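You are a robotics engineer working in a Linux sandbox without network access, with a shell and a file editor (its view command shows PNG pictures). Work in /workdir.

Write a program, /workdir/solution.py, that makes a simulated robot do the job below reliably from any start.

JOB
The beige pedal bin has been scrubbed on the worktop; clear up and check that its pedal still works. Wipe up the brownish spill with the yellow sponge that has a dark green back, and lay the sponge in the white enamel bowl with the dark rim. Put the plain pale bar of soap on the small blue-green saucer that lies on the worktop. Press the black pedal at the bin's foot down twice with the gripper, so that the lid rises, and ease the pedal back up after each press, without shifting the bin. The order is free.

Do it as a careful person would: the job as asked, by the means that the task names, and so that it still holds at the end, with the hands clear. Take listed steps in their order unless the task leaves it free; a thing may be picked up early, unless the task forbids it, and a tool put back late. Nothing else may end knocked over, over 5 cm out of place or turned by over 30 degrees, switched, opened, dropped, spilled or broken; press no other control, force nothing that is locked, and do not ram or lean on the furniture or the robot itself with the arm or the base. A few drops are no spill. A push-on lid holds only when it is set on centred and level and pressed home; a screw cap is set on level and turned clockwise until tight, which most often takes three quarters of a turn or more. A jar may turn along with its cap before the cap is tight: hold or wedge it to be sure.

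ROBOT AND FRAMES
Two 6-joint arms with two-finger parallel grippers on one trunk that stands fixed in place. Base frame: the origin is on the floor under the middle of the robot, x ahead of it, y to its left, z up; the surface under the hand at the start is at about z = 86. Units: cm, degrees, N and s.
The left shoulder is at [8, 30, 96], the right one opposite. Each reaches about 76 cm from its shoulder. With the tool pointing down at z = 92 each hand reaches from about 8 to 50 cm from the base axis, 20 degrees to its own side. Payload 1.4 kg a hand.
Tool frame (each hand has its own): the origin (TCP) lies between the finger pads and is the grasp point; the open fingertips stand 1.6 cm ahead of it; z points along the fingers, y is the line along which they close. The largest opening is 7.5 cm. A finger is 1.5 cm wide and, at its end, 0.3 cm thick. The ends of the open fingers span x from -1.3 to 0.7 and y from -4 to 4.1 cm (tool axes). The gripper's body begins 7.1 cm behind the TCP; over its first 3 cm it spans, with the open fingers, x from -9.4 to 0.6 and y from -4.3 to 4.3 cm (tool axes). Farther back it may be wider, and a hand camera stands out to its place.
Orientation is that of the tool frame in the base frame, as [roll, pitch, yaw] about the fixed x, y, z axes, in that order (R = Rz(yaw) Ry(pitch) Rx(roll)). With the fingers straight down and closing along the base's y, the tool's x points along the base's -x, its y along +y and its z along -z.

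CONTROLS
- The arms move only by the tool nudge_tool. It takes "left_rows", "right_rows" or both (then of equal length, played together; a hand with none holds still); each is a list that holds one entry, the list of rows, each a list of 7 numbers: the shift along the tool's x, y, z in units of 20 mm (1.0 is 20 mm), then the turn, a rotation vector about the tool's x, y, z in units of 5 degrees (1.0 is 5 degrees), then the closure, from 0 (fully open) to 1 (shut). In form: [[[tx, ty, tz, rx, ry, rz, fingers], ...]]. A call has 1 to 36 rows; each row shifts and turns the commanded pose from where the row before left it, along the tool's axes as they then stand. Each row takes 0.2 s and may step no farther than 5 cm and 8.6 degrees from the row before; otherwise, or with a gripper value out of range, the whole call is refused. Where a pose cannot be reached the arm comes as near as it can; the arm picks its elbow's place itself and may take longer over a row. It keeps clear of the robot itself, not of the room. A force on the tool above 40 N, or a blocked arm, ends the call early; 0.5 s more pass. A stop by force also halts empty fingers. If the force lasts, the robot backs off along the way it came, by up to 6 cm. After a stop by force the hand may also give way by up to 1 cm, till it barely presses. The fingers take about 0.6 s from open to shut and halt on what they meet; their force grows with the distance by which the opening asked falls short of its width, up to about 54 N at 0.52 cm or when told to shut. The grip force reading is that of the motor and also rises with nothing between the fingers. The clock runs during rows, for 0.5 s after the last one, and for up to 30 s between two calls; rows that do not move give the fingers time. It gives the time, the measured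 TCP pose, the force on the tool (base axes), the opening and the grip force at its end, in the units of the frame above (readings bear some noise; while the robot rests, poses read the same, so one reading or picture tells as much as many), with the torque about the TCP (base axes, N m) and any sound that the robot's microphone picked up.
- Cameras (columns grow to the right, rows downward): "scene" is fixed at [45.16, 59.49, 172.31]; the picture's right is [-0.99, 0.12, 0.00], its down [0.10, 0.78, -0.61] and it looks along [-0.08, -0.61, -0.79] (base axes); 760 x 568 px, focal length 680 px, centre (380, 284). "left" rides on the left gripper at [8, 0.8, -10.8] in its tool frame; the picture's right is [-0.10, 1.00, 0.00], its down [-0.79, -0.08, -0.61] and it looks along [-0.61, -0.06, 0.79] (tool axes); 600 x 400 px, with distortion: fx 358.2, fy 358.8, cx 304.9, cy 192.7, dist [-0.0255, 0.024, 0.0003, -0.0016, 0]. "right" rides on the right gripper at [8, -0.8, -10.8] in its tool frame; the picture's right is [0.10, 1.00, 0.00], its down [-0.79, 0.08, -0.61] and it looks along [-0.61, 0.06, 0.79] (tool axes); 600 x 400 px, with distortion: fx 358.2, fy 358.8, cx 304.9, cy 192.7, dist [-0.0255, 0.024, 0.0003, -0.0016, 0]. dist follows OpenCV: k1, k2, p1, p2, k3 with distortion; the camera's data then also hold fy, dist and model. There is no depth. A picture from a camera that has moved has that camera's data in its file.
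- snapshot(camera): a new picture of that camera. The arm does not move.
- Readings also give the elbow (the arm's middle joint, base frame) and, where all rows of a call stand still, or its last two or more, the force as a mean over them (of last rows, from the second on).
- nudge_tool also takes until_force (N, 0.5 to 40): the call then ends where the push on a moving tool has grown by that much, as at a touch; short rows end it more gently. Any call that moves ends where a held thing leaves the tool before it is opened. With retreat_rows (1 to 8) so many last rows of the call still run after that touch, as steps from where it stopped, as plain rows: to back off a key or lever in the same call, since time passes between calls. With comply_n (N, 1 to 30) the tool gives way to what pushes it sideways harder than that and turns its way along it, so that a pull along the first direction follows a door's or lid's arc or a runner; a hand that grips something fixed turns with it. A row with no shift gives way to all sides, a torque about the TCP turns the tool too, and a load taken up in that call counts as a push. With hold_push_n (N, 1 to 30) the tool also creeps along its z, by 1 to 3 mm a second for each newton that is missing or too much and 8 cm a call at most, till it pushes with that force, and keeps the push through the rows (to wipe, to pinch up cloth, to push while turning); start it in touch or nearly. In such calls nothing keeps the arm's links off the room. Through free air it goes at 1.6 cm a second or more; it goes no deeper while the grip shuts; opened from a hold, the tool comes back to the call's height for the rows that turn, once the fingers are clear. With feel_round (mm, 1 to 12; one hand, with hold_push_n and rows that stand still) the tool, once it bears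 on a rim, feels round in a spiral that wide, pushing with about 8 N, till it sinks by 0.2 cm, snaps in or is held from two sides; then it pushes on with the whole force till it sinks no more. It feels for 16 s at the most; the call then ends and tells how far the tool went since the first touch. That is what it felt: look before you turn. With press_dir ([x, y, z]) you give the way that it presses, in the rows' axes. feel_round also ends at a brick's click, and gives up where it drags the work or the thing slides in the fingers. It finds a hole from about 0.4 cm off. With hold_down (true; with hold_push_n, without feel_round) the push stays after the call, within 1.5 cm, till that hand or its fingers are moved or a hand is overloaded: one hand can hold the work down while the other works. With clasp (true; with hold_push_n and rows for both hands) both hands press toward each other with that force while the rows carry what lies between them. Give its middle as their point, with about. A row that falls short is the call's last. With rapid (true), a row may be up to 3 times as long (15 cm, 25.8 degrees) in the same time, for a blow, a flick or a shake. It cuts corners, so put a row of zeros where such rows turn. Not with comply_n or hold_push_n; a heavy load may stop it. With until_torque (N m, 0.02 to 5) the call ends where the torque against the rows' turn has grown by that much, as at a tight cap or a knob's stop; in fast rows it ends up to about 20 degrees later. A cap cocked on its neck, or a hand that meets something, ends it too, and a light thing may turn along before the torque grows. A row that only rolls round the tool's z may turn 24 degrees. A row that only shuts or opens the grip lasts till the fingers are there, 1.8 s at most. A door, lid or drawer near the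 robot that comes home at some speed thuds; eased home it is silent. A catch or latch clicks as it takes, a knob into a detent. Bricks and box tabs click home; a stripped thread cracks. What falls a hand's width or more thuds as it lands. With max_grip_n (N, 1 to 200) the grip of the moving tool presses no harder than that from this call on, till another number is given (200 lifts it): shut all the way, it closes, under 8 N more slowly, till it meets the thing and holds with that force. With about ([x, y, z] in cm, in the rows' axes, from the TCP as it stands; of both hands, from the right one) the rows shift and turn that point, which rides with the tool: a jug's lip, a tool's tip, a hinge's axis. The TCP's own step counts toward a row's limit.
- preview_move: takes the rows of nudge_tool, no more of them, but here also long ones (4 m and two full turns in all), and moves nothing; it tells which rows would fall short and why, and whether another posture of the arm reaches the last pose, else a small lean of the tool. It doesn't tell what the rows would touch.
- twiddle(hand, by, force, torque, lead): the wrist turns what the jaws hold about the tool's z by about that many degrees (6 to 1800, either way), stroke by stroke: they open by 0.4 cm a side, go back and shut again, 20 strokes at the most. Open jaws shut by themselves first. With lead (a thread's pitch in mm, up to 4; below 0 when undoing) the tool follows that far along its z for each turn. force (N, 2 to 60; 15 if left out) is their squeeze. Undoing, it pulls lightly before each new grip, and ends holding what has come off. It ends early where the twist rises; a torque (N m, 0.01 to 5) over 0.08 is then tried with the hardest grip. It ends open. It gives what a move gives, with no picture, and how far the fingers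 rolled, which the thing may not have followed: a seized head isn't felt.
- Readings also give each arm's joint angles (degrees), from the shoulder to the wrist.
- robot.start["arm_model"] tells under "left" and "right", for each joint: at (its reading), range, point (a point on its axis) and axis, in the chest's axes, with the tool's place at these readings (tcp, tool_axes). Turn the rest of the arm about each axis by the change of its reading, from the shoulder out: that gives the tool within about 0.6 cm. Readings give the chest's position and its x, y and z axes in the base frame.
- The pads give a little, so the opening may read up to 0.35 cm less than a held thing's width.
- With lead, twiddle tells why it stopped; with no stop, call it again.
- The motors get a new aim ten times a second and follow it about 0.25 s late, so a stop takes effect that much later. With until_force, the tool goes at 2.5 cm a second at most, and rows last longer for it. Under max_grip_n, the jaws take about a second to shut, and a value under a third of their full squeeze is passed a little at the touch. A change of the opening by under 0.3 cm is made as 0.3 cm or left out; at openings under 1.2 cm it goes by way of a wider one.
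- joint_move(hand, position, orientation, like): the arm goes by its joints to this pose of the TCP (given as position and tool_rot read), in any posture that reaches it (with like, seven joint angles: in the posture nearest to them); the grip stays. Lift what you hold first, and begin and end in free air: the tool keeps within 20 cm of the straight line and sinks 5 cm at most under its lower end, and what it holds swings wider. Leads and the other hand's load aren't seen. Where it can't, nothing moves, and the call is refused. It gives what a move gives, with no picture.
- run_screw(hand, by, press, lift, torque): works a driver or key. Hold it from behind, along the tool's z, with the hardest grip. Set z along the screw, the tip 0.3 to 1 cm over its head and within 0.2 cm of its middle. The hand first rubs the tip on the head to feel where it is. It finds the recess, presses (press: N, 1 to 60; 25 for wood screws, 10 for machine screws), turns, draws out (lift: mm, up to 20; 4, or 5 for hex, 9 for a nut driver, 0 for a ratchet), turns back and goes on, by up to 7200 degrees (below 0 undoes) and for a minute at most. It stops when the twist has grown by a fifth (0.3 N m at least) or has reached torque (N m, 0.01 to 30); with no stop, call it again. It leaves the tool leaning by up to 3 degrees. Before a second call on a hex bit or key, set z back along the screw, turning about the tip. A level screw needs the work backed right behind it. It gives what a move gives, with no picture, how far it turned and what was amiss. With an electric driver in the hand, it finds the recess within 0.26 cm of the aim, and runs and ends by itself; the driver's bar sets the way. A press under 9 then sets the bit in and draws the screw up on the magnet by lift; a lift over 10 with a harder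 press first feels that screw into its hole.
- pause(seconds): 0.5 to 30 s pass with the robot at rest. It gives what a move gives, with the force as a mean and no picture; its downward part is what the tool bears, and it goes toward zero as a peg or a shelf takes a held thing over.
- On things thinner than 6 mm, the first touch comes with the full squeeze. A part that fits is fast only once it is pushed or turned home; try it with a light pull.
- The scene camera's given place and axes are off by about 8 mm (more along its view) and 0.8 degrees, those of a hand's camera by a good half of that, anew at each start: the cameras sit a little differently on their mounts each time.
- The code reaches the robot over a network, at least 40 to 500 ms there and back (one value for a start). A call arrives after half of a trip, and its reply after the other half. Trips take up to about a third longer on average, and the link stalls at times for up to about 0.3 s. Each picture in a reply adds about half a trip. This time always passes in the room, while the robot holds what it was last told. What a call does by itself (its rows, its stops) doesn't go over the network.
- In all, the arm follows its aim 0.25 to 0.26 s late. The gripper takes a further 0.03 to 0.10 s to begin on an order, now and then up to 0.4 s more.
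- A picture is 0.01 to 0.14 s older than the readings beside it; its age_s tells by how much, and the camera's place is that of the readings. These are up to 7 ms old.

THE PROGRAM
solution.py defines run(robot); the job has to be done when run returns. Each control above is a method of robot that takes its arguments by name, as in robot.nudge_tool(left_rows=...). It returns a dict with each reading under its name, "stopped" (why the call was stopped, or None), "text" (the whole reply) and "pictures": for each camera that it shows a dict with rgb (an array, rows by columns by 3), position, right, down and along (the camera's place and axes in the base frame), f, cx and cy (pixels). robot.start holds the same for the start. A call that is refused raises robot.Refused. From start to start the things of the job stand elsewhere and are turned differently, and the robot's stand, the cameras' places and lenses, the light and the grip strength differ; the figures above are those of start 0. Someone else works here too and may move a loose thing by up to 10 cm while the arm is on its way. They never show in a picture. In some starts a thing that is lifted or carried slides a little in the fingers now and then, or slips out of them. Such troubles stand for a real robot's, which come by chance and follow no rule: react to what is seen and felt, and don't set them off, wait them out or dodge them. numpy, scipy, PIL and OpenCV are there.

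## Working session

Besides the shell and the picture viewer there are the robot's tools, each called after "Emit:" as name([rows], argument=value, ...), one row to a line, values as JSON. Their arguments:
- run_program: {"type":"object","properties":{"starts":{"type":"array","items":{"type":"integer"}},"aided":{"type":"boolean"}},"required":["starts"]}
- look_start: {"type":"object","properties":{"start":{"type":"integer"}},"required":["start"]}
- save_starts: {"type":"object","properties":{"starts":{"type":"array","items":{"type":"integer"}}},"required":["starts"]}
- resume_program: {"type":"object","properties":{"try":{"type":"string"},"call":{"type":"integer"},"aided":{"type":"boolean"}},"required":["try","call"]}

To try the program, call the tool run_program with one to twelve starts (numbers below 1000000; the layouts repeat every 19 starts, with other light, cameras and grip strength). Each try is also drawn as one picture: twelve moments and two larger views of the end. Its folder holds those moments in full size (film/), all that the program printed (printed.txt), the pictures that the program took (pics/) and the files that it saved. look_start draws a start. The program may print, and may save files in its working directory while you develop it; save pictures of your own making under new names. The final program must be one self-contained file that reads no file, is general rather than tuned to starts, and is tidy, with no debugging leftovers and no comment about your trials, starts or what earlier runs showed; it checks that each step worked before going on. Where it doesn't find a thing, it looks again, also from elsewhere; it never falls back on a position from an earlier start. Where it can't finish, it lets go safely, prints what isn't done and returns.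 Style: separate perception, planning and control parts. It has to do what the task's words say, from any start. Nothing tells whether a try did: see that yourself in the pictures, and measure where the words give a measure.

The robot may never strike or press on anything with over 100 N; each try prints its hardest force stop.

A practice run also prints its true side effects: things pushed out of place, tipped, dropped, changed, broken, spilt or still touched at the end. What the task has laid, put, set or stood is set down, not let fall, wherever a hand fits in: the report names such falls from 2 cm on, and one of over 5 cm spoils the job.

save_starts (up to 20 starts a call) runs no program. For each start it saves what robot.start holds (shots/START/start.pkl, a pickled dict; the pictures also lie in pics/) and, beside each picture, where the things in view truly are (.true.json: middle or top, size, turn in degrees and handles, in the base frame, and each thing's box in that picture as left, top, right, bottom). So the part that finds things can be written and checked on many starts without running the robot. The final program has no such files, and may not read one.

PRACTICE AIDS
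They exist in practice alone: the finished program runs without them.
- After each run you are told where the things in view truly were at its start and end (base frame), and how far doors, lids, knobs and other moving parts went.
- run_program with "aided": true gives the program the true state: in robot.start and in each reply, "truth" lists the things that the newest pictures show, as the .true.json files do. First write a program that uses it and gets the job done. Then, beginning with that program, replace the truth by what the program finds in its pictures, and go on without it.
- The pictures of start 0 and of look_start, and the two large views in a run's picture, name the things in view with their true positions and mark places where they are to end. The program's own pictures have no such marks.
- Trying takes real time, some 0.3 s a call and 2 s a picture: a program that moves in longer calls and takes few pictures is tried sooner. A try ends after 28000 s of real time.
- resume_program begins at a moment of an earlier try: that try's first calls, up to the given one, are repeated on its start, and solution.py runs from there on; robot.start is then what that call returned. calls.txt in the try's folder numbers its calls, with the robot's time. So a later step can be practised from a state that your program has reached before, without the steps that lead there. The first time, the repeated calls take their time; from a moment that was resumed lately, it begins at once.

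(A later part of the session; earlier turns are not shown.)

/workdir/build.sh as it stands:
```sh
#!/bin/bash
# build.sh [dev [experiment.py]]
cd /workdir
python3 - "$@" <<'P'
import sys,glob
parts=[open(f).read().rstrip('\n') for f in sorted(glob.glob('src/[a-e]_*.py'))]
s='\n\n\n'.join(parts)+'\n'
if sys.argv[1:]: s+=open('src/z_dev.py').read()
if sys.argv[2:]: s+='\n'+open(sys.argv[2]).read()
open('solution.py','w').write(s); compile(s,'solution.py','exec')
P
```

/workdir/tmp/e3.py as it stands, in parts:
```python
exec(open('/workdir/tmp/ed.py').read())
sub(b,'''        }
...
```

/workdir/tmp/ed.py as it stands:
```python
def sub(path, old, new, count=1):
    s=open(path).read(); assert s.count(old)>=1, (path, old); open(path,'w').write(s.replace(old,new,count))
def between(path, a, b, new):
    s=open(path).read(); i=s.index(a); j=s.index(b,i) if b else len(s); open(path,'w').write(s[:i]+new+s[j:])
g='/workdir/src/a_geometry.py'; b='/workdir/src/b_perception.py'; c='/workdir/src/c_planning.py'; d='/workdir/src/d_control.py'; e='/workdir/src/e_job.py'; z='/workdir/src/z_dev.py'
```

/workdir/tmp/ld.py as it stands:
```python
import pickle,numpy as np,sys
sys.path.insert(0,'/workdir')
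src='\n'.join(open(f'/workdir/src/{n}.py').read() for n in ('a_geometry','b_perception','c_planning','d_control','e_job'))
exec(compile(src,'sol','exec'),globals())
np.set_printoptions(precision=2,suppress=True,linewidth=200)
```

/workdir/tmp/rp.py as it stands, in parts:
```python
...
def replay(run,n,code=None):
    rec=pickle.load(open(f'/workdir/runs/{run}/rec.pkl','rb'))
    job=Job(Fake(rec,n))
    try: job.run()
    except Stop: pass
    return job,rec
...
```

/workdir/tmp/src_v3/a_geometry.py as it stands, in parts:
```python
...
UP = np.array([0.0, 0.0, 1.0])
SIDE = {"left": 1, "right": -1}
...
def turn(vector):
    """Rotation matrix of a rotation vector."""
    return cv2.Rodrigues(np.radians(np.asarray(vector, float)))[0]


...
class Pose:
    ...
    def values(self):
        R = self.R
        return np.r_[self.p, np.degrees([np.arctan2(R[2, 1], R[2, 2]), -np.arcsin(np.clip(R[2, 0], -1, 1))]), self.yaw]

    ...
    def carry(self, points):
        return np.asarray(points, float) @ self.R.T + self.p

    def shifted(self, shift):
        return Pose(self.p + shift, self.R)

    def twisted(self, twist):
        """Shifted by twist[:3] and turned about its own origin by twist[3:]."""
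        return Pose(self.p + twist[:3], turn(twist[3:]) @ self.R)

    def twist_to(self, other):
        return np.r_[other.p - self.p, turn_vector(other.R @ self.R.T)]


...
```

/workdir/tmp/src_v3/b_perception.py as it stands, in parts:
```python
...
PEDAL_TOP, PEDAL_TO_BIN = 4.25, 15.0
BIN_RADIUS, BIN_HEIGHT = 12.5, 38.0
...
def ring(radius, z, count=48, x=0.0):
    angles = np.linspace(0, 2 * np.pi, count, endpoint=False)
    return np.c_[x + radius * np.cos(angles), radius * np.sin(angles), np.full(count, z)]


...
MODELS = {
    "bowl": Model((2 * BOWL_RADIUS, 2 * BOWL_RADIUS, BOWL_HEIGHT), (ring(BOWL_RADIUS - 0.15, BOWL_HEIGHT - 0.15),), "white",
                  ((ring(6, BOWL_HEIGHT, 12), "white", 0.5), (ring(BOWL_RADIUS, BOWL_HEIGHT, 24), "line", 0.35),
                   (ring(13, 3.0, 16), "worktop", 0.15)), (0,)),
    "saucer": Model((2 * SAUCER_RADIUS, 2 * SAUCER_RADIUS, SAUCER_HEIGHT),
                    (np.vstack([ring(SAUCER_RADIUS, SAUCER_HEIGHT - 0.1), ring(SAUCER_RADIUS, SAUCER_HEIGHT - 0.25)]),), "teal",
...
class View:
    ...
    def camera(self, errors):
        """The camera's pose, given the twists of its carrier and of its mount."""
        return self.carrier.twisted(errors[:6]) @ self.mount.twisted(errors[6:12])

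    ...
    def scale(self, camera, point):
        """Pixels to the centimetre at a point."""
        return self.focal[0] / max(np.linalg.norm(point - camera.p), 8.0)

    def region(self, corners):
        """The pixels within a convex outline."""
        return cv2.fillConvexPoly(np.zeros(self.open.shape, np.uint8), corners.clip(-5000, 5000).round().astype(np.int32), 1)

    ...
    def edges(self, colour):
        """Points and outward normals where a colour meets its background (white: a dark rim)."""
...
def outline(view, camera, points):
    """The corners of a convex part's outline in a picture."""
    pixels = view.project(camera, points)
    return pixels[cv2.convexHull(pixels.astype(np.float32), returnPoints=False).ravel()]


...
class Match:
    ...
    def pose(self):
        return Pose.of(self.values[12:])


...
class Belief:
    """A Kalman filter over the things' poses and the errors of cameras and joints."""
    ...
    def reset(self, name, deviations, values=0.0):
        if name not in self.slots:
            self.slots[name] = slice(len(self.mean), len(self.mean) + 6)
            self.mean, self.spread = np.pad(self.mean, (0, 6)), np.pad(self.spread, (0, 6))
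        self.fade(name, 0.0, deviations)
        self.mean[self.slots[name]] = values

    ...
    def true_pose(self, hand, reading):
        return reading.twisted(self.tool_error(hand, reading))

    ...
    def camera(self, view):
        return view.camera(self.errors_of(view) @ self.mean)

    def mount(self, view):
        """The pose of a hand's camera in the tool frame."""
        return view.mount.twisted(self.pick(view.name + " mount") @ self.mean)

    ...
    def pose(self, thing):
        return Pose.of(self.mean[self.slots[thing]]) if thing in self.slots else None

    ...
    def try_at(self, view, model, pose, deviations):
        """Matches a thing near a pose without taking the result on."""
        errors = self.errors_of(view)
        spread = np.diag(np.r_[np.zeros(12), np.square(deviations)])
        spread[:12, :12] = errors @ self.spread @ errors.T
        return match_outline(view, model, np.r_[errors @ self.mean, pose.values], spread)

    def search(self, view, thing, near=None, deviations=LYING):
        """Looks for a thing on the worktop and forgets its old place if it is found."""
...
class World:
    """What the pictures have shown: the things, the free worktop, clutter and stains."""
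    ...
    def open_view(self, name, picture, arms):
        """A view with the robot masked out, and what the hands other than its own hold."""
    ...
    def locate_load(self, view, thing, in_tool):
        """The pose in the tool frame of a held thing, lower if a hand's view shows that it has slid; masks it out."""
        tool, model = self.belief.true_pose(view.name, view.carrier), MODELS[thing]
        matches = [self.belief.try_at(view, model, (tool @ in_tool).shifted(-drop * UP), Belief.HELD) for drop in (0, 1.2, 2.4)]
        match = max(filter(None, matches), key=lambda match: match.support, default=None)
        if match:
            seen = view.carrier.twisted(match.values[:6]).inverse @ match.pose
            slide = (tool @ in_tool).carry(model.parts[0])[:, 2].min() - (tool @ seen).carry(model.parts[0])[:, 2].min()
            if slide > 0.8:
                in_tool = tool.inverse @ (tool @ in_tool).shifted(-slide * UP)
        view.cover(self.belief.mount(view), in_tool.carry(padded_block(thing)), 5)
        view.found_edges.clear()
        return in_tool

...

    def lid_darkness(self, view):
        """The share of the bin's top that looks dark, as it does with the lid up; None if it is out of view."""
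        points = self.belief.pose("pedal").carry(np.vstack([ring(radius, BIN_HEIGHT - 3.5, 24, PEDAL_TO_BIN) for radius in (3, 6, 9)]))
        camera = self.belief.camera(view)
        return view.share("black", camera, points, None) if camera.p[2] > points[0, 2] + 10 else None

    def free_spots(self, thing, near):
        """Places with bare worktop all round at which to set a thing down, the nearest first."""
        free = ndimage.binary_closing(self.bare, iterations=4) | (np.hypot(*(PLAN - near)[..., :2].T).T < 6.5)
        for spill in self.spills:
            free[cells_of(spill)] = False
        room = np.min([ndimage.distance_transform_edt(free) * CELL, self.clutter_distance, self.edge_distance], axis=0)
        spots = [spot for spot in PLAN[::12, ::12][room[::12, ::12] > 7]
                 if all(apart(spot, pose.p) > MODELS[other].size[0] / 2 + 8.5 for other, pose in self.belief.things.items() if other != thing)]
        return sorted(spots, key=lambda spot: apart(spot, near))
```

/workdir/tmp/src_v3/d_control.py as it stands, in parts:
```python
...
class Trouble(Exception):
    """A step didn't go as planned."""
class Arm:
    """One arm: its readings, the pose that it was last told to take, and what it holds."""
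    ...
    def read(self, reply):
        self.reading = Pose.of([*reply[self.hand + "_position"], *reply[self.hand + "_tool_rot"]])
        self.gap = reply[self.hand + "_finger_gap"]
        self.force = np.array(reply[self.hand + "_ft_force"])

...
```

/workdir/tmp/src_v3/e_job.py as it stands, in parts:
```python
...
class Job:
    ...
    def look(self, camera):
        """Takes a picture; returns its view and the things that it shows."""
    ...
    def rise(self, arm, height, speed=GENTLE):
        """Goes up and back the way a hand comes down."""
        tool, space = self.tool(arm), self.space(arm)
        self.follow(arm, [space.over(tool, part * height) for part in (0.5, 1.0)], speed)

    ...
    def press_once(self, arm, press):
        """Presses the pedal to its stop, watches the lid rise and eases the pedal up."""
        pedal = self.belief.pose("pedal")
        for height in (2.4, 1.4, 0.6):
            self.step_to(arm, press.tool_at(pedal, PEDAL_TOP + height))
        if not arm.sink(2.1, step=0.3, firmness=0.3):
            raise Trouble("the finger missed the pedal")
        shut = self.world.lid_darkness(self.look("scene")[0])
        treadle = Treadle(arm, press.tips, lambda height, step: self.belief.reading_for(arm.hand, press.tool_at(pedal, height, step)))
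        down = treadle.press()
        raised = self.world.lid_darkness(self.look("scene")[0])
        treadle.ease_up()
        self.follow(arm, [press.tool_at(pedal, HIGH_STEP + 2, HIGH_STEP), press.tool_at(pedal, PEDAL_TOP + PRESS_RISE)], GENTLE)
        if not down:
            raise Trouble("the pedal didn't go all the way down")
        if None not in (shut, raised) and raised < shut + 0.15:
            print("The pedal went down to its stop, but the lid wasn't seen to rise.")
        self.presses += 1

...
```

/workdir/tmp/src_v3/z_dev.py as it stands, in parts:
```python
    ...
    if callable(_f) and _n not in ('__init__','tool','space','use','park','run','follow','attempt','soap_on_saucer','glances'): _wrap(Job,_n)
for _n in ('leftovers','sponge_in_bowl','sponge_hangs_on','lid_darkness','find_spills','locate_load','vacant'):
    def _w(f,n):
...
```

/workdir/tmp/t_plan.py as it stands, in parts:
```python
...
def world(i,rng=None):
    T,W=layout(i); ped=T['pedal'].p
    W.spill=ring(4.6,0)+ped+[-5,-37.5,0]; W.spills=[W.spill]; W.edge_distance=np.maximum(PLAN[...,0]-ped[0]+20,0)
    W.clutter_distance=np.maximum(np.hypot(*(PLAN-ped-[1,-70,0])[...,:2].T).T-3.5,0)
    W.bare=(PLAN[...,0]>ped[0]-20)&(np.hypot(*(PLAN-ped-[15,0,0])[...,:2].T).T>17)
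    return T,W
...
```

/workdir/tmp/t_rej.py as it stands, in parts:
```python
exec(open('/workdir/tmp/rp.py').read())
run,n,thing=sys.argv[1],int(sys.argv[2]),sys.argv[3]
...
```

View /workdir/tmp/v.png

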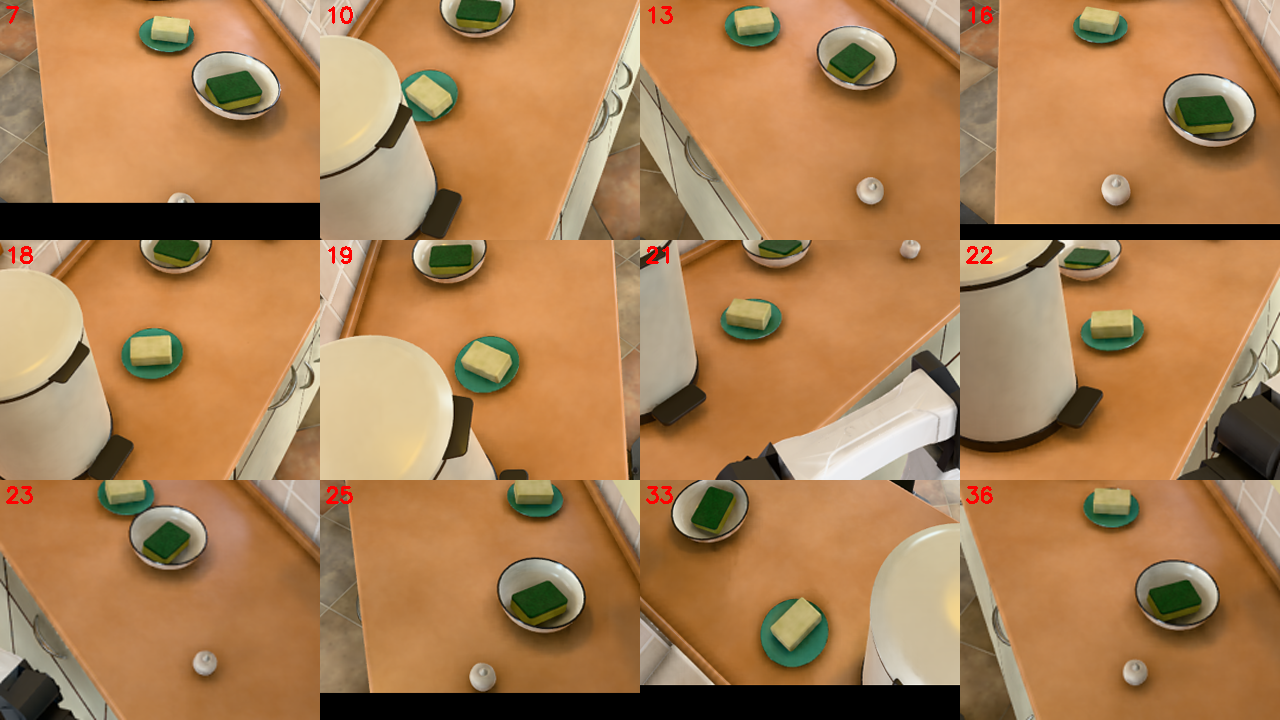

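```bash
cd /workdir && cat tmp/slide.py tmp/t_ov.py tmp/t_open.py; for s in 13 16 23 33 7; do echo == $s; grep -B3 -A2 -E 'locate_load slide (0.[1-9]|[1-9])' runs/030_start$s/log.txt | cut -c1-170; done; grep -n -B1 lid_dark runs/030_start33/log.txt | cut -c1-100
```

```text
import sys,glob,pickle,numpy as np
exec(open('/workdir/src/a_geometry.py').read())
for d in sorted(glob.glob('runs/02[3-9]_start*'))if len(sys.argv)<2 else sorted(glob.glob(sys.argv[1])):
    try: rec=pickle.load(open(d+'/rec.pkl','rb'))
    except Exception: continue
    cur=None; out=[]
    for i,(n,k,r) in enumerate(rec):
        if n!='nudge_tool': continue
        h='left' if 'left_rows' in k else 'right'; clo=k[h+'_rows'][0][-1][6]
        T={t['name']:t for t in r.get('truth',[])}
        tool=Pose.of([*r[h+'_position'],*r[h+'_tool_rot']])
        if clo>0.9:
            if cur is None:
                c=[(np.linalg.norm(np.array(T[x]['centre'])-tool.p),x) for x in('sponge','olive soap bar') if x in T]
                if not c: continue
                cur=[min(c)[1],None,[]]
            if cur[0] in T:
                rel=tool.inverse.carry(T[cur[0]]['centre'])
                if cur[1] is None: cur[1]=rel; cur.append(i); cur.append(tool.R)
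                dd=cur[4]@(rel-cur[1])
                cur[2].append('%.1f/%.1f/%d'%(np.hypot(*dd[:2]),dd[2],T[cur[0]].get('tilt',-1)))
        elif cur:
            print(d[5:],cur[0][:6],'#',cur[3],' '.join(cur[2][1:14])); cur=None
__name__='x'; exec(open('/workdir/tmp/t_open.py').read())
ims=[]
def draw(v,W,im,col):
    cam=W.belief.camera(v)
    for t,p in W.belief.things.items():
        for part in MODELS[t].parts:
            if ((p.carry(part)-cam.p)@cam.R[:,2]).min()>1: cv2.polylines(im,[outline(v,cam,p.carry(part)).clip(-3000,3000).astype(np.int32)],True,col,1)
for a in sys.argv[1:]:
    run,n=a.split(':'); n=int(n); keep=[]
    def hook(i,v,W,arms,T):
        if i==n:
            im=(v.rgb[...,::-1]*255*(0.6+0.4*v.open[...,None])).astype(np.uint8).copy(); draw(v,W,im,(255,0,0)); keep.extend([v,im])
    W,_,_=openloop('runs/'+run,n+1,hook); v,im=keep; draw(v,W,im,(0,0,255))
    m=np.dstack([v.colours[c]*255 for c in ('white','black','worktop')]).astype(np.uint8)
    ims.append(np.hstack([cv2.resize(x if v.name=='scene' else x[::-1,::-1],(600,400)) for x in (im,m)]))
cv2.imwrite('tmp/v.png',np.vstack(ims))
# open-loop perception on a recorded run: every snapshot is fed to a fresh World
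exec(open('/workdir/tmp/ld.py').read())
import glob,types
NAMES={'pedal':'pedal','bowl':'corn basin','saucer':'saucer','sponge':'sponge','soap':'olive soap bar'}
def openloop(d,upto=10**9,hook=None):
    rec=pickle.load(open(d+'/rec.pkl','rb')); rb=types.SimpleNamespace(start=rec[0][2]); arms={h:Arm(rb,h) for h in SIDE}; W=World(); B=W.belief
    near=[];vac=[];sl=[];T={}; sought=set(MODELS); rel0={}
    for i,(n,k,r) in enumerate(rec[:upto]):
        for t in r.get('truth',[]): T[t['name']]=t
        if n=='nudge_tool':
            h='left' if 'left_rows' in k else 'right'; a=arms[h]; clo=k[h+'_rows'][0][-1][6]; tool=B.true_pose(h,a.reading); a.read(r)
            if clo>0.9 and not a.closure:
                th=min(('soap','sponge'),key=lambda t:np.linalg.norm(B.pose(t).p-tool.p)); p=B.pose(th); tool=B.true_pose(h,a.reading)
                a.load=th; it=tool.inverse@Pose.flat(p.p,azimuth(tool.R[:,1])-90,86); a.in_tool=Pose(it.p*[1,0,1],it.R); W.handled.add(th)
                if NAMES[th] in T: rel0=(a.reading.inverse.carry(T[NAMES[th]]['centre']),a.in_tool)
            if a.load and (clo<0.1 or 'left the tool' in r['text']):
                p=tool@a.in_tool; B.reset(a.load,[1.2,1.2,.4,4,4,10],Pose.flat(p.p,p.yaw,max(p.p[2],TOP)).values)
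                if clo>0.1: W.lost.add(a.load)
                a.load=None
            a.closure=clo
        if n=='snapshot':
            cam=k['camera']; v=W.open_view(cam,r['pictures'][cam],arms); a=arms.get(cam)
            if hook: hook(i,v,W,arms,T)
            if a and a.load:
                it=W.locate_load(v,a.load,rel0[1] if rel0 else a.in_tool); a.in_tool=it
                if rel0: sl.append('#%d %s %.1f(%.1f)'%(i,a.load[:2],np.linalg.norm(it.p-rel0[1].p),-(a.reading.R@(a.reading.inverse.carry(T[NAMES[a.load]]['centre'])-rel0[0]))[2]))
            lost=set(W.lost); seen=W.recognise(v,[t for t in MODELS if t not in [a.load for a in arms.values()]])
            vac+=[f'#{i}{cam[0]} {t}' for t in W.lost-lost]
            if a and not a.load:
                for t in ('soap','sponge'):
                    if NAMES[t] in T and T[NAMES[t]]['centre'][2]<88 and np.linalg.norm(a.reading.p-T[NAMES[t]]['centre'])<10: near.append((i,t in seen))
            for t in seen:
                if NAMES[t] in T and i>12 and apart(B.pose(t).p,T[NAMES[t]]['centre'])>2.6: vac.append(f'#{i}{cam[0]} OFF {t} %.1f'%apart(B.pose(t).p,T[NAMES[t]]['centre']))
    return W,arms,f"{d[5:]} near {sum(s for _,s in near)}/{len(near)} missed {[i for i,s in near if not s]} lost {vac[:8]} slides {sl}"
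if __name__=='__main__':
    for d in sorted(glob.glob(sys.argv[1]))[int(sys.argv[2])::2]: print(openloop(d)[2],flush=True)
== 13
140.9   #91 r n3 [53.35, -13.75, 87.93] lag [-0.12, -0.19, 0.29] [-0.3, -0.3, 0.2] f [-4.4, -1.0, 1.1] gap 5.24 4.3 
140.9 rise right 5.2
143.1   #92 r n8 [50.81, -14.7, 92.37] lag [-0.01, -0.06, -0.81] [-0.2, 0.7, -0.0] f [1.2, 0.8, -2.7] gap 5.24 4.6 
143.1 locate_load slide 1.2
143.1 #93 look right ['bowl'] bowl[73.1, -14.4, 85.9, 0.6] | err  pedal[-1.0, 1.2] bowl[0.4, 1.7] saucer[-0.3, 1.4] sponge[2.7, 2.1] soap[-0.2, 1.3]
143.1 take_for -> (right Hold(thing='sponge', hand='right', tilt=49, offset=1.2))
== 16
156.4   #82 r n3 [53.42, -12.47, 89.27] lag [-0.04, -0.24, 0.33] [0.1, -0.3, -0.2] f [-3.6, -1.9, 0.6] gap 5.36 4.4 
156.4 rise right 5.2
158.9   #83 r n8 [51.02, -13.37, 94.03] lag [0.18, 0.01, -0.4] [-0.1, -0.0, -0.2] f [7.3, 2.1, -1.2] gap 5.04 4.7 
158.9 locate_load slide 1.8
158.9 #84 look right ['bowl'] bowl[75.0, -27.6, 86.0, 0.9] | err  pedal[0.4, -0.7] bowl[0.1, -0.8] saucer[0.2, -0.5] sponge[2.3, 0.4] soap[0.3, -0.6]
158.9 TROUBLE the sponge slid in the fingers
== 23
137.5   #84 r n3 [52.25, -12.77, 88.84] lag [-0.22, -0.04, 0.12] [-0.1, 0.0, 0.1] f [-3.2, -1.3, 0.4] gap 5.59 3.3 
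137.5 rise right 5.2
139.7   #85 r n8 [49.88, -13.66, 93.41] lag [0.06, 0.01, -0.6] [-0.2, 0.6, 0.0] f [1.9, 0.1, -1.1] gap 5.25 4.5 
139.7 locate_load slide 1.2
139.7 #86 look right []  | err  pedal[0.5, -0.9] bowl[0.1, -0.9] saucer[0.1, -0.8] sponge[2.6, 0.3] soap[0.4, -0.9]
139.7 take_for -> (right Hold(thing='sponge', hand='right', tilt=45, offset=0))
== 33
131.3   #84 r n3 [48.58, 4.98, 88.2] lag [-0.08, 0.07, 0.33] [0.1, -0.3, 0.1] f [-3.2, -4.1, -0.7] gap 5.64 3.4 
131.3 rise right 5.2
133.5   #85 r n8 [47.71, 4.17, 92.41] lag [0.05, -0.07, -1.01] [-1.0, 0.8, 0.1] f [-0.4, -0.4, -1.5] gap 5.64 3.9 
133.5 locate_load slide 1.1
133.5 #86 look right []  | err  bowl[0.1, 0.6] saucer[-0.3, 0.6] sponge[1.8, 1.4] soap[-0.3, 0.7]
133.5 take_for -> (right Hold(thing='sponge', hand='right', tilt=49, offset=1.2))
== 7
136.9   #86 r n3 [53.32, -13.09, 89.02] lag [-0.01, -0.07, 0.25] [-0.1, -0.1, -0.1] f [-2.6, -0.9, 1.3] gap 5.32 3.8 
136.9 rise right 5.2
139.1   #87 r n8 [50.9, -13.86, 94.02] lag [0.18, 0.12, -0.19] [-0.1, 0.3, 0.0] f [4.6, 1.1, -0.3] gap 5.32 3.5 
139.1 locate_load slide 0.8
139.1 #88 look right ['bowl'] bowl[73.9, -18.6, 86.0, -1.4] | err  pedal[-0.1, -0.2] bowl[-0.1, -0.3] saucer[-0.1, -0.1] sponge[2.0, 0.9] soap[-0.3, -0.2]
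139.1 take_for -> (right Hold(thing='sponge', hand='right', tilt=49, offset=1.2))
224-166.0 #111 look scene ['saucer'] saucer[77.8, 25.1, 86.0, -1.3] | err  pedal[-0.7, 0.6] bowl[0.2
225:166.0 lid_darkness => 0.0
--
237-176.8 #123 look scene ['saucer'] saucer[77.8, 25.1, 86.0, -1.4] | err  pedal[-0.8, 0.6] bowl[0.2
238:176.8 lid_darkness => 0.0
--
256-212.5 #137 look scene ['saucer'] saucer[77.8, 25.1, 86.0, -1.4] | err  pedal[-0.7, 0.6] bowl[0.2
257:212.5 lid_darkness => 0.0
--
269-223.4 #149 look scene ['saucer'] saucer[77.8, 25.1, 86.0, -1.3] | err  pedal[-0.8, 0.6] bowl[0.1
270:223.4 lid_darkness => 0.0
```

```bash
cd /workdir && cat tmp/rp.py tmp/ld.py
```

```text
# replay(run, n): runs the current sources on recorded replies up to call n; returns the job
exec(open('/workdir/tmp/ld.py').read())
class Stop(BaseException): pass
class Fake:
    class Refused(Exception): pass
    def __init__(s,rec,n): s.rec=rec; s.start=rec[0][2]; s.i=0; s.n=n
    def __getattr__(s,name):
        def call(**k):
            if s.i>=s.n or s.i+1>=len(s.rec): raise Stop
            s.i+=1
            if s.rec[s.i][0]!=name or (name=='snapshot' and k!=s.rec[s.i][1]): print('diverged at',s.i); raise Stop
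            return s.rec[s.i][2]
        return call
def replay(run,n,code=None):
    rec=pickle.load(open(f'/workdir/runs/{run}/rec.pkl','rb'))
    job=Job(Fake(rec,n))
    try: job.run()
    except Stop: pass
    return job,rec
def plan_image(W,path='/workdir/tmp/v.png'):
    im=np.zeros(W.bare.shape+(3,),np.uint8); im[W.bare]=(60,110,160); im[W.clutter_distance<=0]=(0,0,255)
    if W.spill is not None: im[cells_of(W.spill)]=(255,0,255)
    for t,p in W.belief.things.items():
        for part in MODELS[t].parts:
            r,c=cells_of(p.carry(part)); cv2.polylines(im,[cv2.convexHull(np.c_[c,r].astype(np.int32))],True,(0,255,0))
    cv2.imwrite(path,cv2.resize(im[::-1,::-1],None,fx=1.5,fy=1.5))
import pickle,numpy as np,sys
sys.path.insert(0,'/workdir')
src='\n'.join(open(f'/workdir/src/{n}.py').read() for n in ('a_geometry','b_perception','c_planning','d_control','e_job'))
exec(compile(src,'sol','exec'),globals())
np.set_printoptions(precision=2,suppress=True,linewidth=200)
```

```bash
cd /workdir && cat > tmp/t_sl.py <<'EOF'
exec(open('/workdir/tmp/rp.py').read())
ims=[]
orig=World.locate_load
for a in sys.argv[1:]:
    run,n=a.split(':'); n=int(n); last=[]
    def hook(s,view,thing,in_tool):
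        tool, model = s.belief.true_pose(view.name, view.carrier), MODELS[thing]
        ms=[s.belief.try_at(view, model, (tool @ in_tool).shifted(-drop * UP), Belief.HELD) for drop in (0, 1.2, 2.4)]
        im=(view.rgb[...,::-1]*255*(0.6+0.4*view.open[...,None])).astype(np.uint8).copy()
        pts,_=view.edges(model.colour)
        for p in pts: cv2.circle(im,p.round().astype(int).tolist(),1,(255,255,255),-1)
        cv2.polylines(im,[outline(view,s.belief.mount(view),in_tool.carry(model.parts[0])).astype(np.int32)],True,(255,0,0),1)
        txt=[]
        for m,c in zip(ms,((0,0,255),(0,255,255),(255,0,255))):
            if m:
                cv2.polylines(im,[outline(view,view.camera(m.values),m.pose.carry(model.parts[0])).astype(np.int32)],True,c,1)
                seen = view.carrier.twisted(m.values[:6]).inverse @ m.pose
                txt.append((round(m.support,2),round(m.surprise,1),np.round((tool@in_tool).twist_to(tool@seen),1).tolist()))
        last[:]=[im,txt]
        return orig(s,view,thing,in_tool)
    World.locate_load=hook
    replay(run,n); print(a,*last[1],sep='\n   '); ims.append(last[0])
while len(ims)%2: ims.append(0*ims[0])
cv2.imwrite('tmp/v.png',np.vstack([np.hstack(ims[i:i+2]) for i in range(0,len(ims),2)]))
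EOF
export OMP_NUM_THREADS=1; python3 tmp/t_sl.py 030_start13:93 030_start16:84 030_start23:86 030_start33:86 030_start7:88 030_start7:34
```

```text
030_start13:93
   (0.47, 0.5, [0.3, 0.1, -0.3, -1.8, 2.5, 0.1])
   (0.49, 1.5, [0.2, 0.0, -0.6, -4.0, 6.2, 0.2])
   (0.49, 5.5, [0.0, -0.0, -0.9, -6.1, 9.7, 0.3])
030_start16:84
   (0.53, 0.3, [0.1, 0.0, -0.1, -2.1, 0.8, -0.6])
   (0.54, 1.6, [0.1, -0.0, -0.5, -4.2, 5.9, -0.2])
   (0.55, 5.7, [-0.0, -0.0, -0.9, -6.1, 10.4, 0.1])
030_start23:86
   (0.61, 0.0, [-0.0, -0.0, -0.1, -0.1, 0.4, -0.0])
   (0.6, 1.4, [-0.1, -0.1, -0.3, -1.0, 3.0, -0.1])
   (0.64, 5.8, [-0.2, -0.1, -0.6, -2.2, 6.9, -0.0])
030_start33:86
   (0.56, 0.1, [-0.1, 0.1, -0.1, 0.1, -0.4, 0.0])
   (0.57, 1.1, [-0.2, 0.1, -0.4, 1.2, 2.9, -0.0])
   (0.59, 5.1, [-0.3, 0.1, -0.6, 2.3, 5.8, 0.1])
030_start7:88
   (0.47, 0.1, [0.2, -0.0, -0.1, -0.8, 0.3, -0.2])
   (0.51, 1.4, [0.1, -0.1, -0.4, -3.1, 4.8, 0.0])
   (0.51, 5.5, [0.0, -0.1, -0.8, -5.1, 9.0, 0.2])
030_start7:34
   (0.81, 0.2, [0.0, -0.1, -0.2, -2.1, -1.6, -0.0])
   (0.81, 1.6, [0.0, -0.1, -0.2, -2.1, -1.6, -0.0])
   (0.81, 7.4, [0.0, -0.1, -0.2, -2.1, -1.6, -0.0])
```

View /workdir/tmp/v.png

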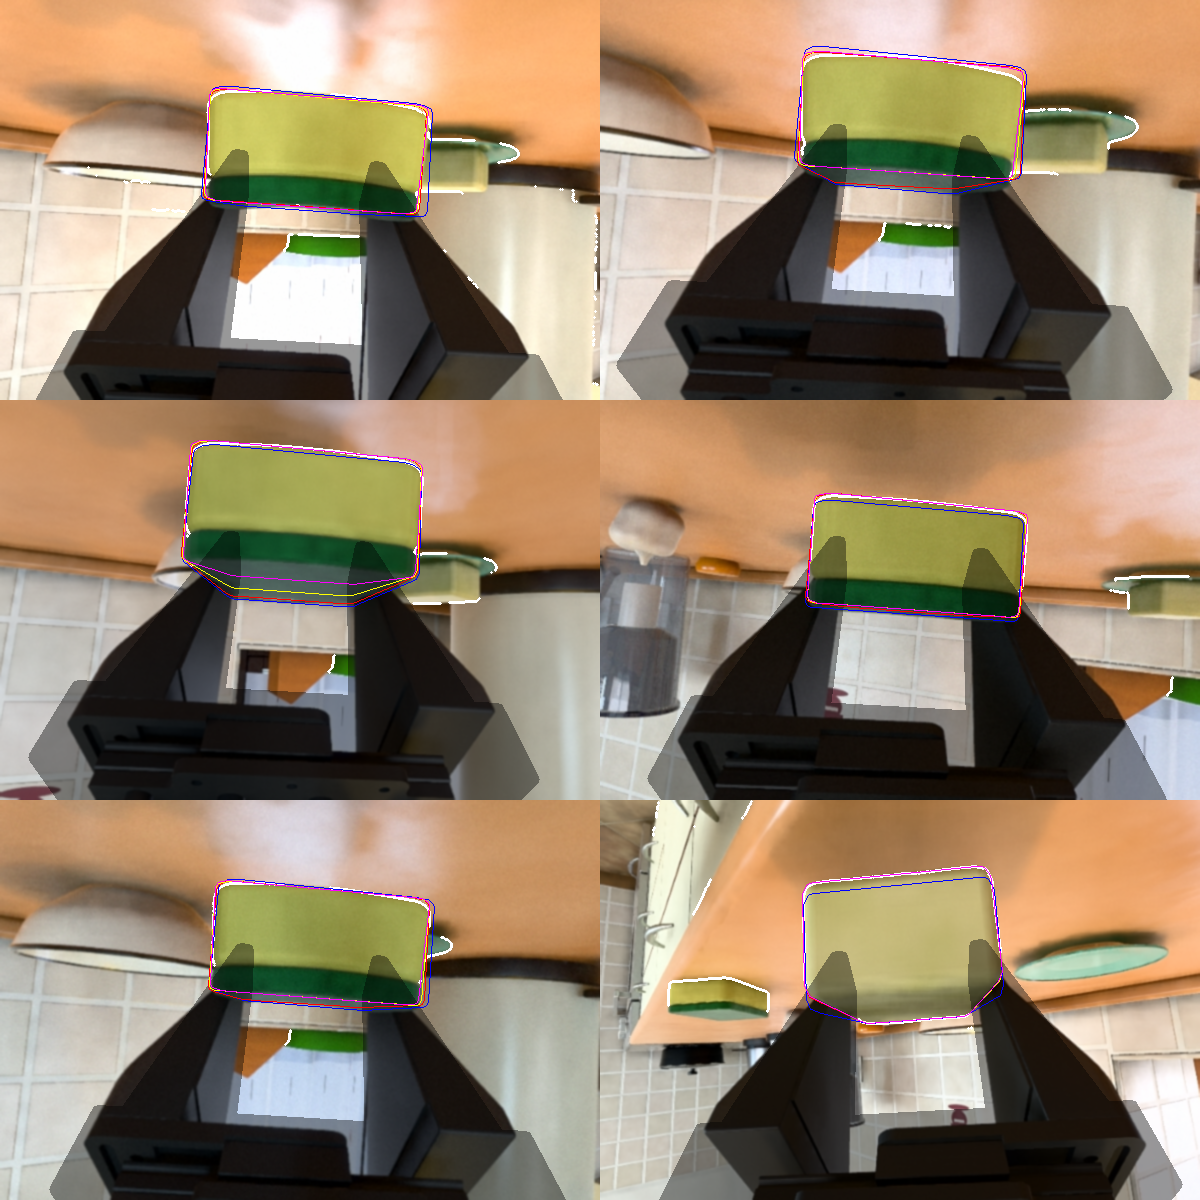

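```bash
cd /workdir && cat > tmp/t_lid.py <<'EOF'
exec(open('/workdir/tmp/ld.py').read())
import glob,re
rows=[]
for d in sorted(glob.glob(sys.argv[1])):
    log=open(d+'/log.txt').read().split('\n'); ns=[int(re.search(r'#(\d+)',log[i-1]).group(1)) for i,l in enumerate(log) if 'lid_dark' in l][:2]
    rec=pickle.load(open(d+'/rec.pkl','rb'))
    ims=[cv2.resize(np.asarray(rec[n][2]['pictures']['scene']['rgb'])[...,::-1],(304,228),interpolation=cv2.INTER_AREA) for n in ns]
    cv2.putText(ims[0],d.split('start')[1],(3,18),0,0.6,(0,0,255),2)
    rows.append(np.hstack(ims))
cv2.imwrite('tmp/v.png',np.vstack([np.hstack(rows[i:i+2]) for i in range(0,len(rows),2)]))
EOF
python3 tmp/t_lid.py 'runs/030_*'
```

```text
(no output)
```

View /workdir/tmp/v.png

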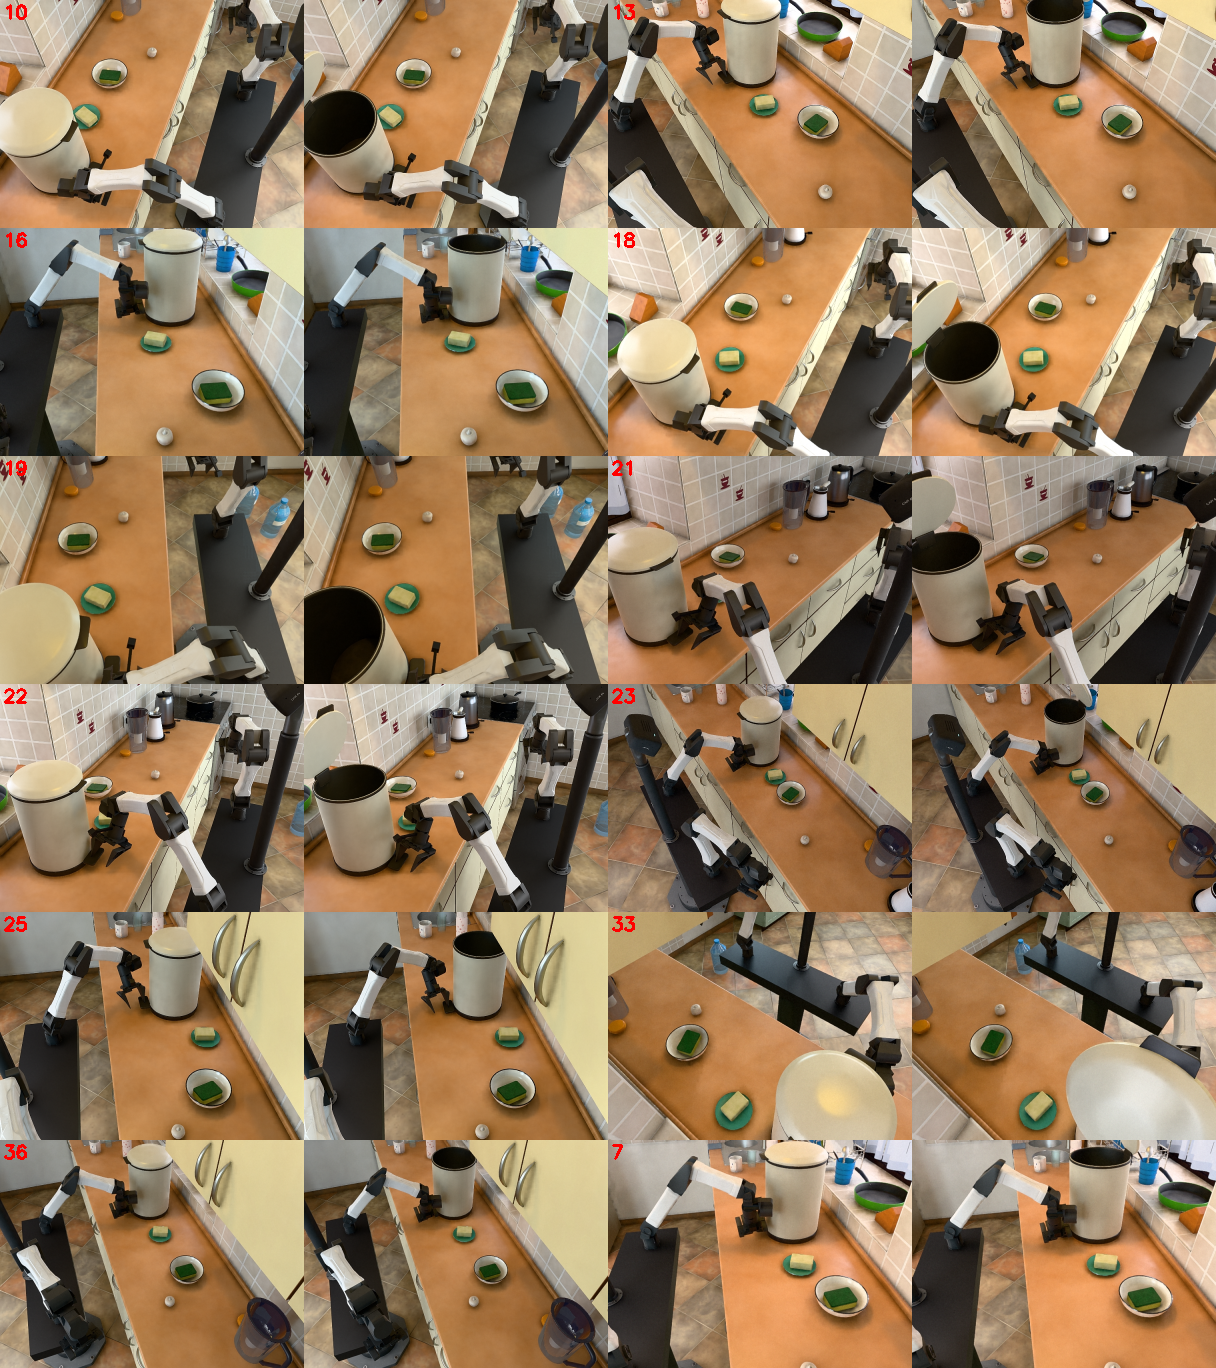

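```bash
cd /workdir && cat > tmp/e4.py <<'EOF'
exec(open('/workdir/tmp/ed.py').read())
between(b,'    def lid_darkness(self, view):','    def free_spots(','''    def lid_moved(self, before, after):
        """Whether two views of the fixed camera differ where the lid swings; None if little of that is in view."""
        lid = ring(BIN_RADIUS, BIN_HEIGHT - 3, x=PEDAL_TO_BIN)
        hinge = np.array([PEDAL_TO_BIN + BIN_RADIUS, 0, BIN_HEIGHT - 3])
        swept = np.vstack([(lid - hinge) @ turn([0, angle, 0]).T + hinge for angle in (0, 30, 60, 90)])
        camera, pedal = self.belief.camera(after), self.belief.pose("pedal")
        shown = after.region(outline(after, camera, pedal.carry(swept))) * before.open * after.open > 0
        changed = np.linalg.norm(cv2.GaussianBlur(after.lab - before.lab, (0, 0), 2), axis=2) > 15
        square_cm = after.scale(camera, pedal.carry(hinge)) ** 2
        if (changed & shown).sum() > 25 * square_cm:
            return True
        return False if shown.sum() > 250 * square_cm else None

''')
sub(b,'''        matches = [self.belief.try_at(view, model, (tool @ in_tool).shifted(-drop * UP), Belief.HELD) for drop in (0, 1.2, 2.4)]
        match = max(filter(None, matches), key=lambda match: match.support, default=None)
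''','''        tries = [(self.belief.try_at(view, model, (tool @ in_tool).shifted(-drop * UP), Belief.HELD), drop) for drop in (0, 1.2, 2.4)]
        match, _ = max(tries, key=lambda pair: pair[0].support - 0.1 * pair[1] if pair[0] else -np.inf)
''')
sub(e,'''        shut = self.world.lid_darkness(self.look("scene")[0])
''','''        shut, _ = self.look("scene")
''')
sub(e,'''        raised = self.world.lid_darkness(self.look("scene")[0])
''','''        raised, _ = self.look("scene")
''')
sub(e,'''        if None not in (shut, raised) and raised < shut + 0.15:
            print("The pedal went down to its stop, but the lid wasn't seen to rise.")
''','''        if self.world.lid_moved(shut, raised) is False:
            raise Trouble("the lid didn't rise")
''')
sub(z,"'lid_darkness'","'lid_moved'")
EOF
python3 tmp/e4.py; cat > tmp/t_lid2.py <<'EOF'
exec(open('/workdir/tmp/ld.py').read())
import glob,re,types
for d in sorted(glob.glob(sys.argv[1])):
    log=open(d+'/log.txt').read().split('\n'); ns=[int(re.search(r'#(\d+)',log[i-1]).group(1)) for i,l in enumerate(log) if 'lid_dark' in l][:4]
    rec=pickle.load(open(d+'/rec.pkl','rb')); W=World(); T={t['name']:t for t in rec[0][2]['truth']}
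    if 'pedal' not in T or len(ns)<4: continue
    W.belief.reset('pedal',[1]*6,[*T['pedal']['centre'][:2],86,0,0,0]); vs=[]
    for n in ns:
        rb=types.SimpleNamespace(start=rec[0][2]); arms={h:Arm(rb,h) for h in SIDE}
        m=max(i for i in range(n) if rec[i][0]=='nudge_tool')
        for a in arms.values(): a.read(rec[m][2])
        vs.append(W.open_view('scene',rec[n][2]['pictures']['scene'],arms))
    def stats(before,after):
        lid = ring(BIN_RADIUS, BIN_HEIGHT - 3, x=PEDAL_TO_BIN)
        hinge = np.array([PEDAL_TO_BIN + BIN_RADIUS, 0, BIN_HEIGHT - 3])
        swept = np.vstack([(lid - hinge) @ turn([0, angle, 0]).T + hinge for angle in (0, 30, 60, 90)])
        camera, pedal = W.belief.camera(after), W.belief.pose("pedal")
        shown = after.region(outline(after, camera, pedal.carry(swept))) * before.open * after.open > 0
        changed = np.linalg.norm(cv2.GaussianBlur(after.lab - before.lab, (0, 0), 2), axis=2) > 15
        s = after.scale(camera, pedal.carry(hinge)) ** 2
        return W.lid_moved(before,after),int((changed&shown).sum()/s),int(shown.sum()/s)
    print(d[5:],stats(vs[0],vs[1]),stats(vs[2],vs[3]),'same',stats(vs[0],vs[2]))
EOF
python3 tmp/t_lid2.py 'runs/0[23][90]_*'
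```

```text
029_start1 (True, 633, 761) (True, 633, 761) same (False, 0, 761)
029_start10 (True, 603, 770) (True, 603, 770) same (False, 0, 770)
029_start11 (True, 338, 600) (True, 339, 600) same (False, 0, 600)
029_start12 (True, 622, 728) (True, 622, 728) same (False, 0, 728)
029_start13 (True, 256, 322) (True, 256, 322) same (False, 0, 322)
029_start15 (True, 363, 993) (True, 363, 993) same (False, 0, 993)
029_start22 (True, 373, 892) (True, 373, 892) same (False, 0, 892)
029_start23 (True, 400, 647) (True, 401, 647) same (False, 0, 647)
029_start5 (True, 111, 224) (True, 111, 224) same (None, 0, 224)
029_start7 (True, 286, 370) (True, 286, 370) same (False, 0, 370)
029_start8 (True, 369, 387) (True, 369, 387) same (False, 0, 387)
029_start9 (True, 375, 474) (True, 375, 474) same (False, 0, 474)
030_start10 (True, 604, 770) (True, 603, 770) same (False, 0, 770)
030_start13 (True, 256, 322) (True, 256, 322) same (False, 0, 322)
030_start16 (True, 261, 371) (True, 261, 371) same (False, 0, 371)
030_start18 (True, 628, 905) (True, 629, 905) same (False, 0, 905)
030_start19 (True, 496, 644) (True, 496, 644) same (False, 0, 644)
030_start21 (True, 572, 883) (True, 573, 883) same (False, 0, 883)
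030_start22 (True, 373, 892) (True, 373, 892) same (False, 0, 892)
030_start23 (True, 399, 647) (True, 398, 647) same (False, 0, 647)
030_start25 (True, 255, 599) (True, 254, 599) same (False, 0, 599)
030_start33 (True, 212, 404) (True, 215, 407) same (False, 0, 424)
030_start36 (True, 293, 472) (True, 292, 472) same (False, 0, 472)
030_start7 (True, 286, 370) (True, 285, 370) same (False, 0, 370)
```

```bash
cd /workdir && ./build.sh dev
```

```text
(no output)
```

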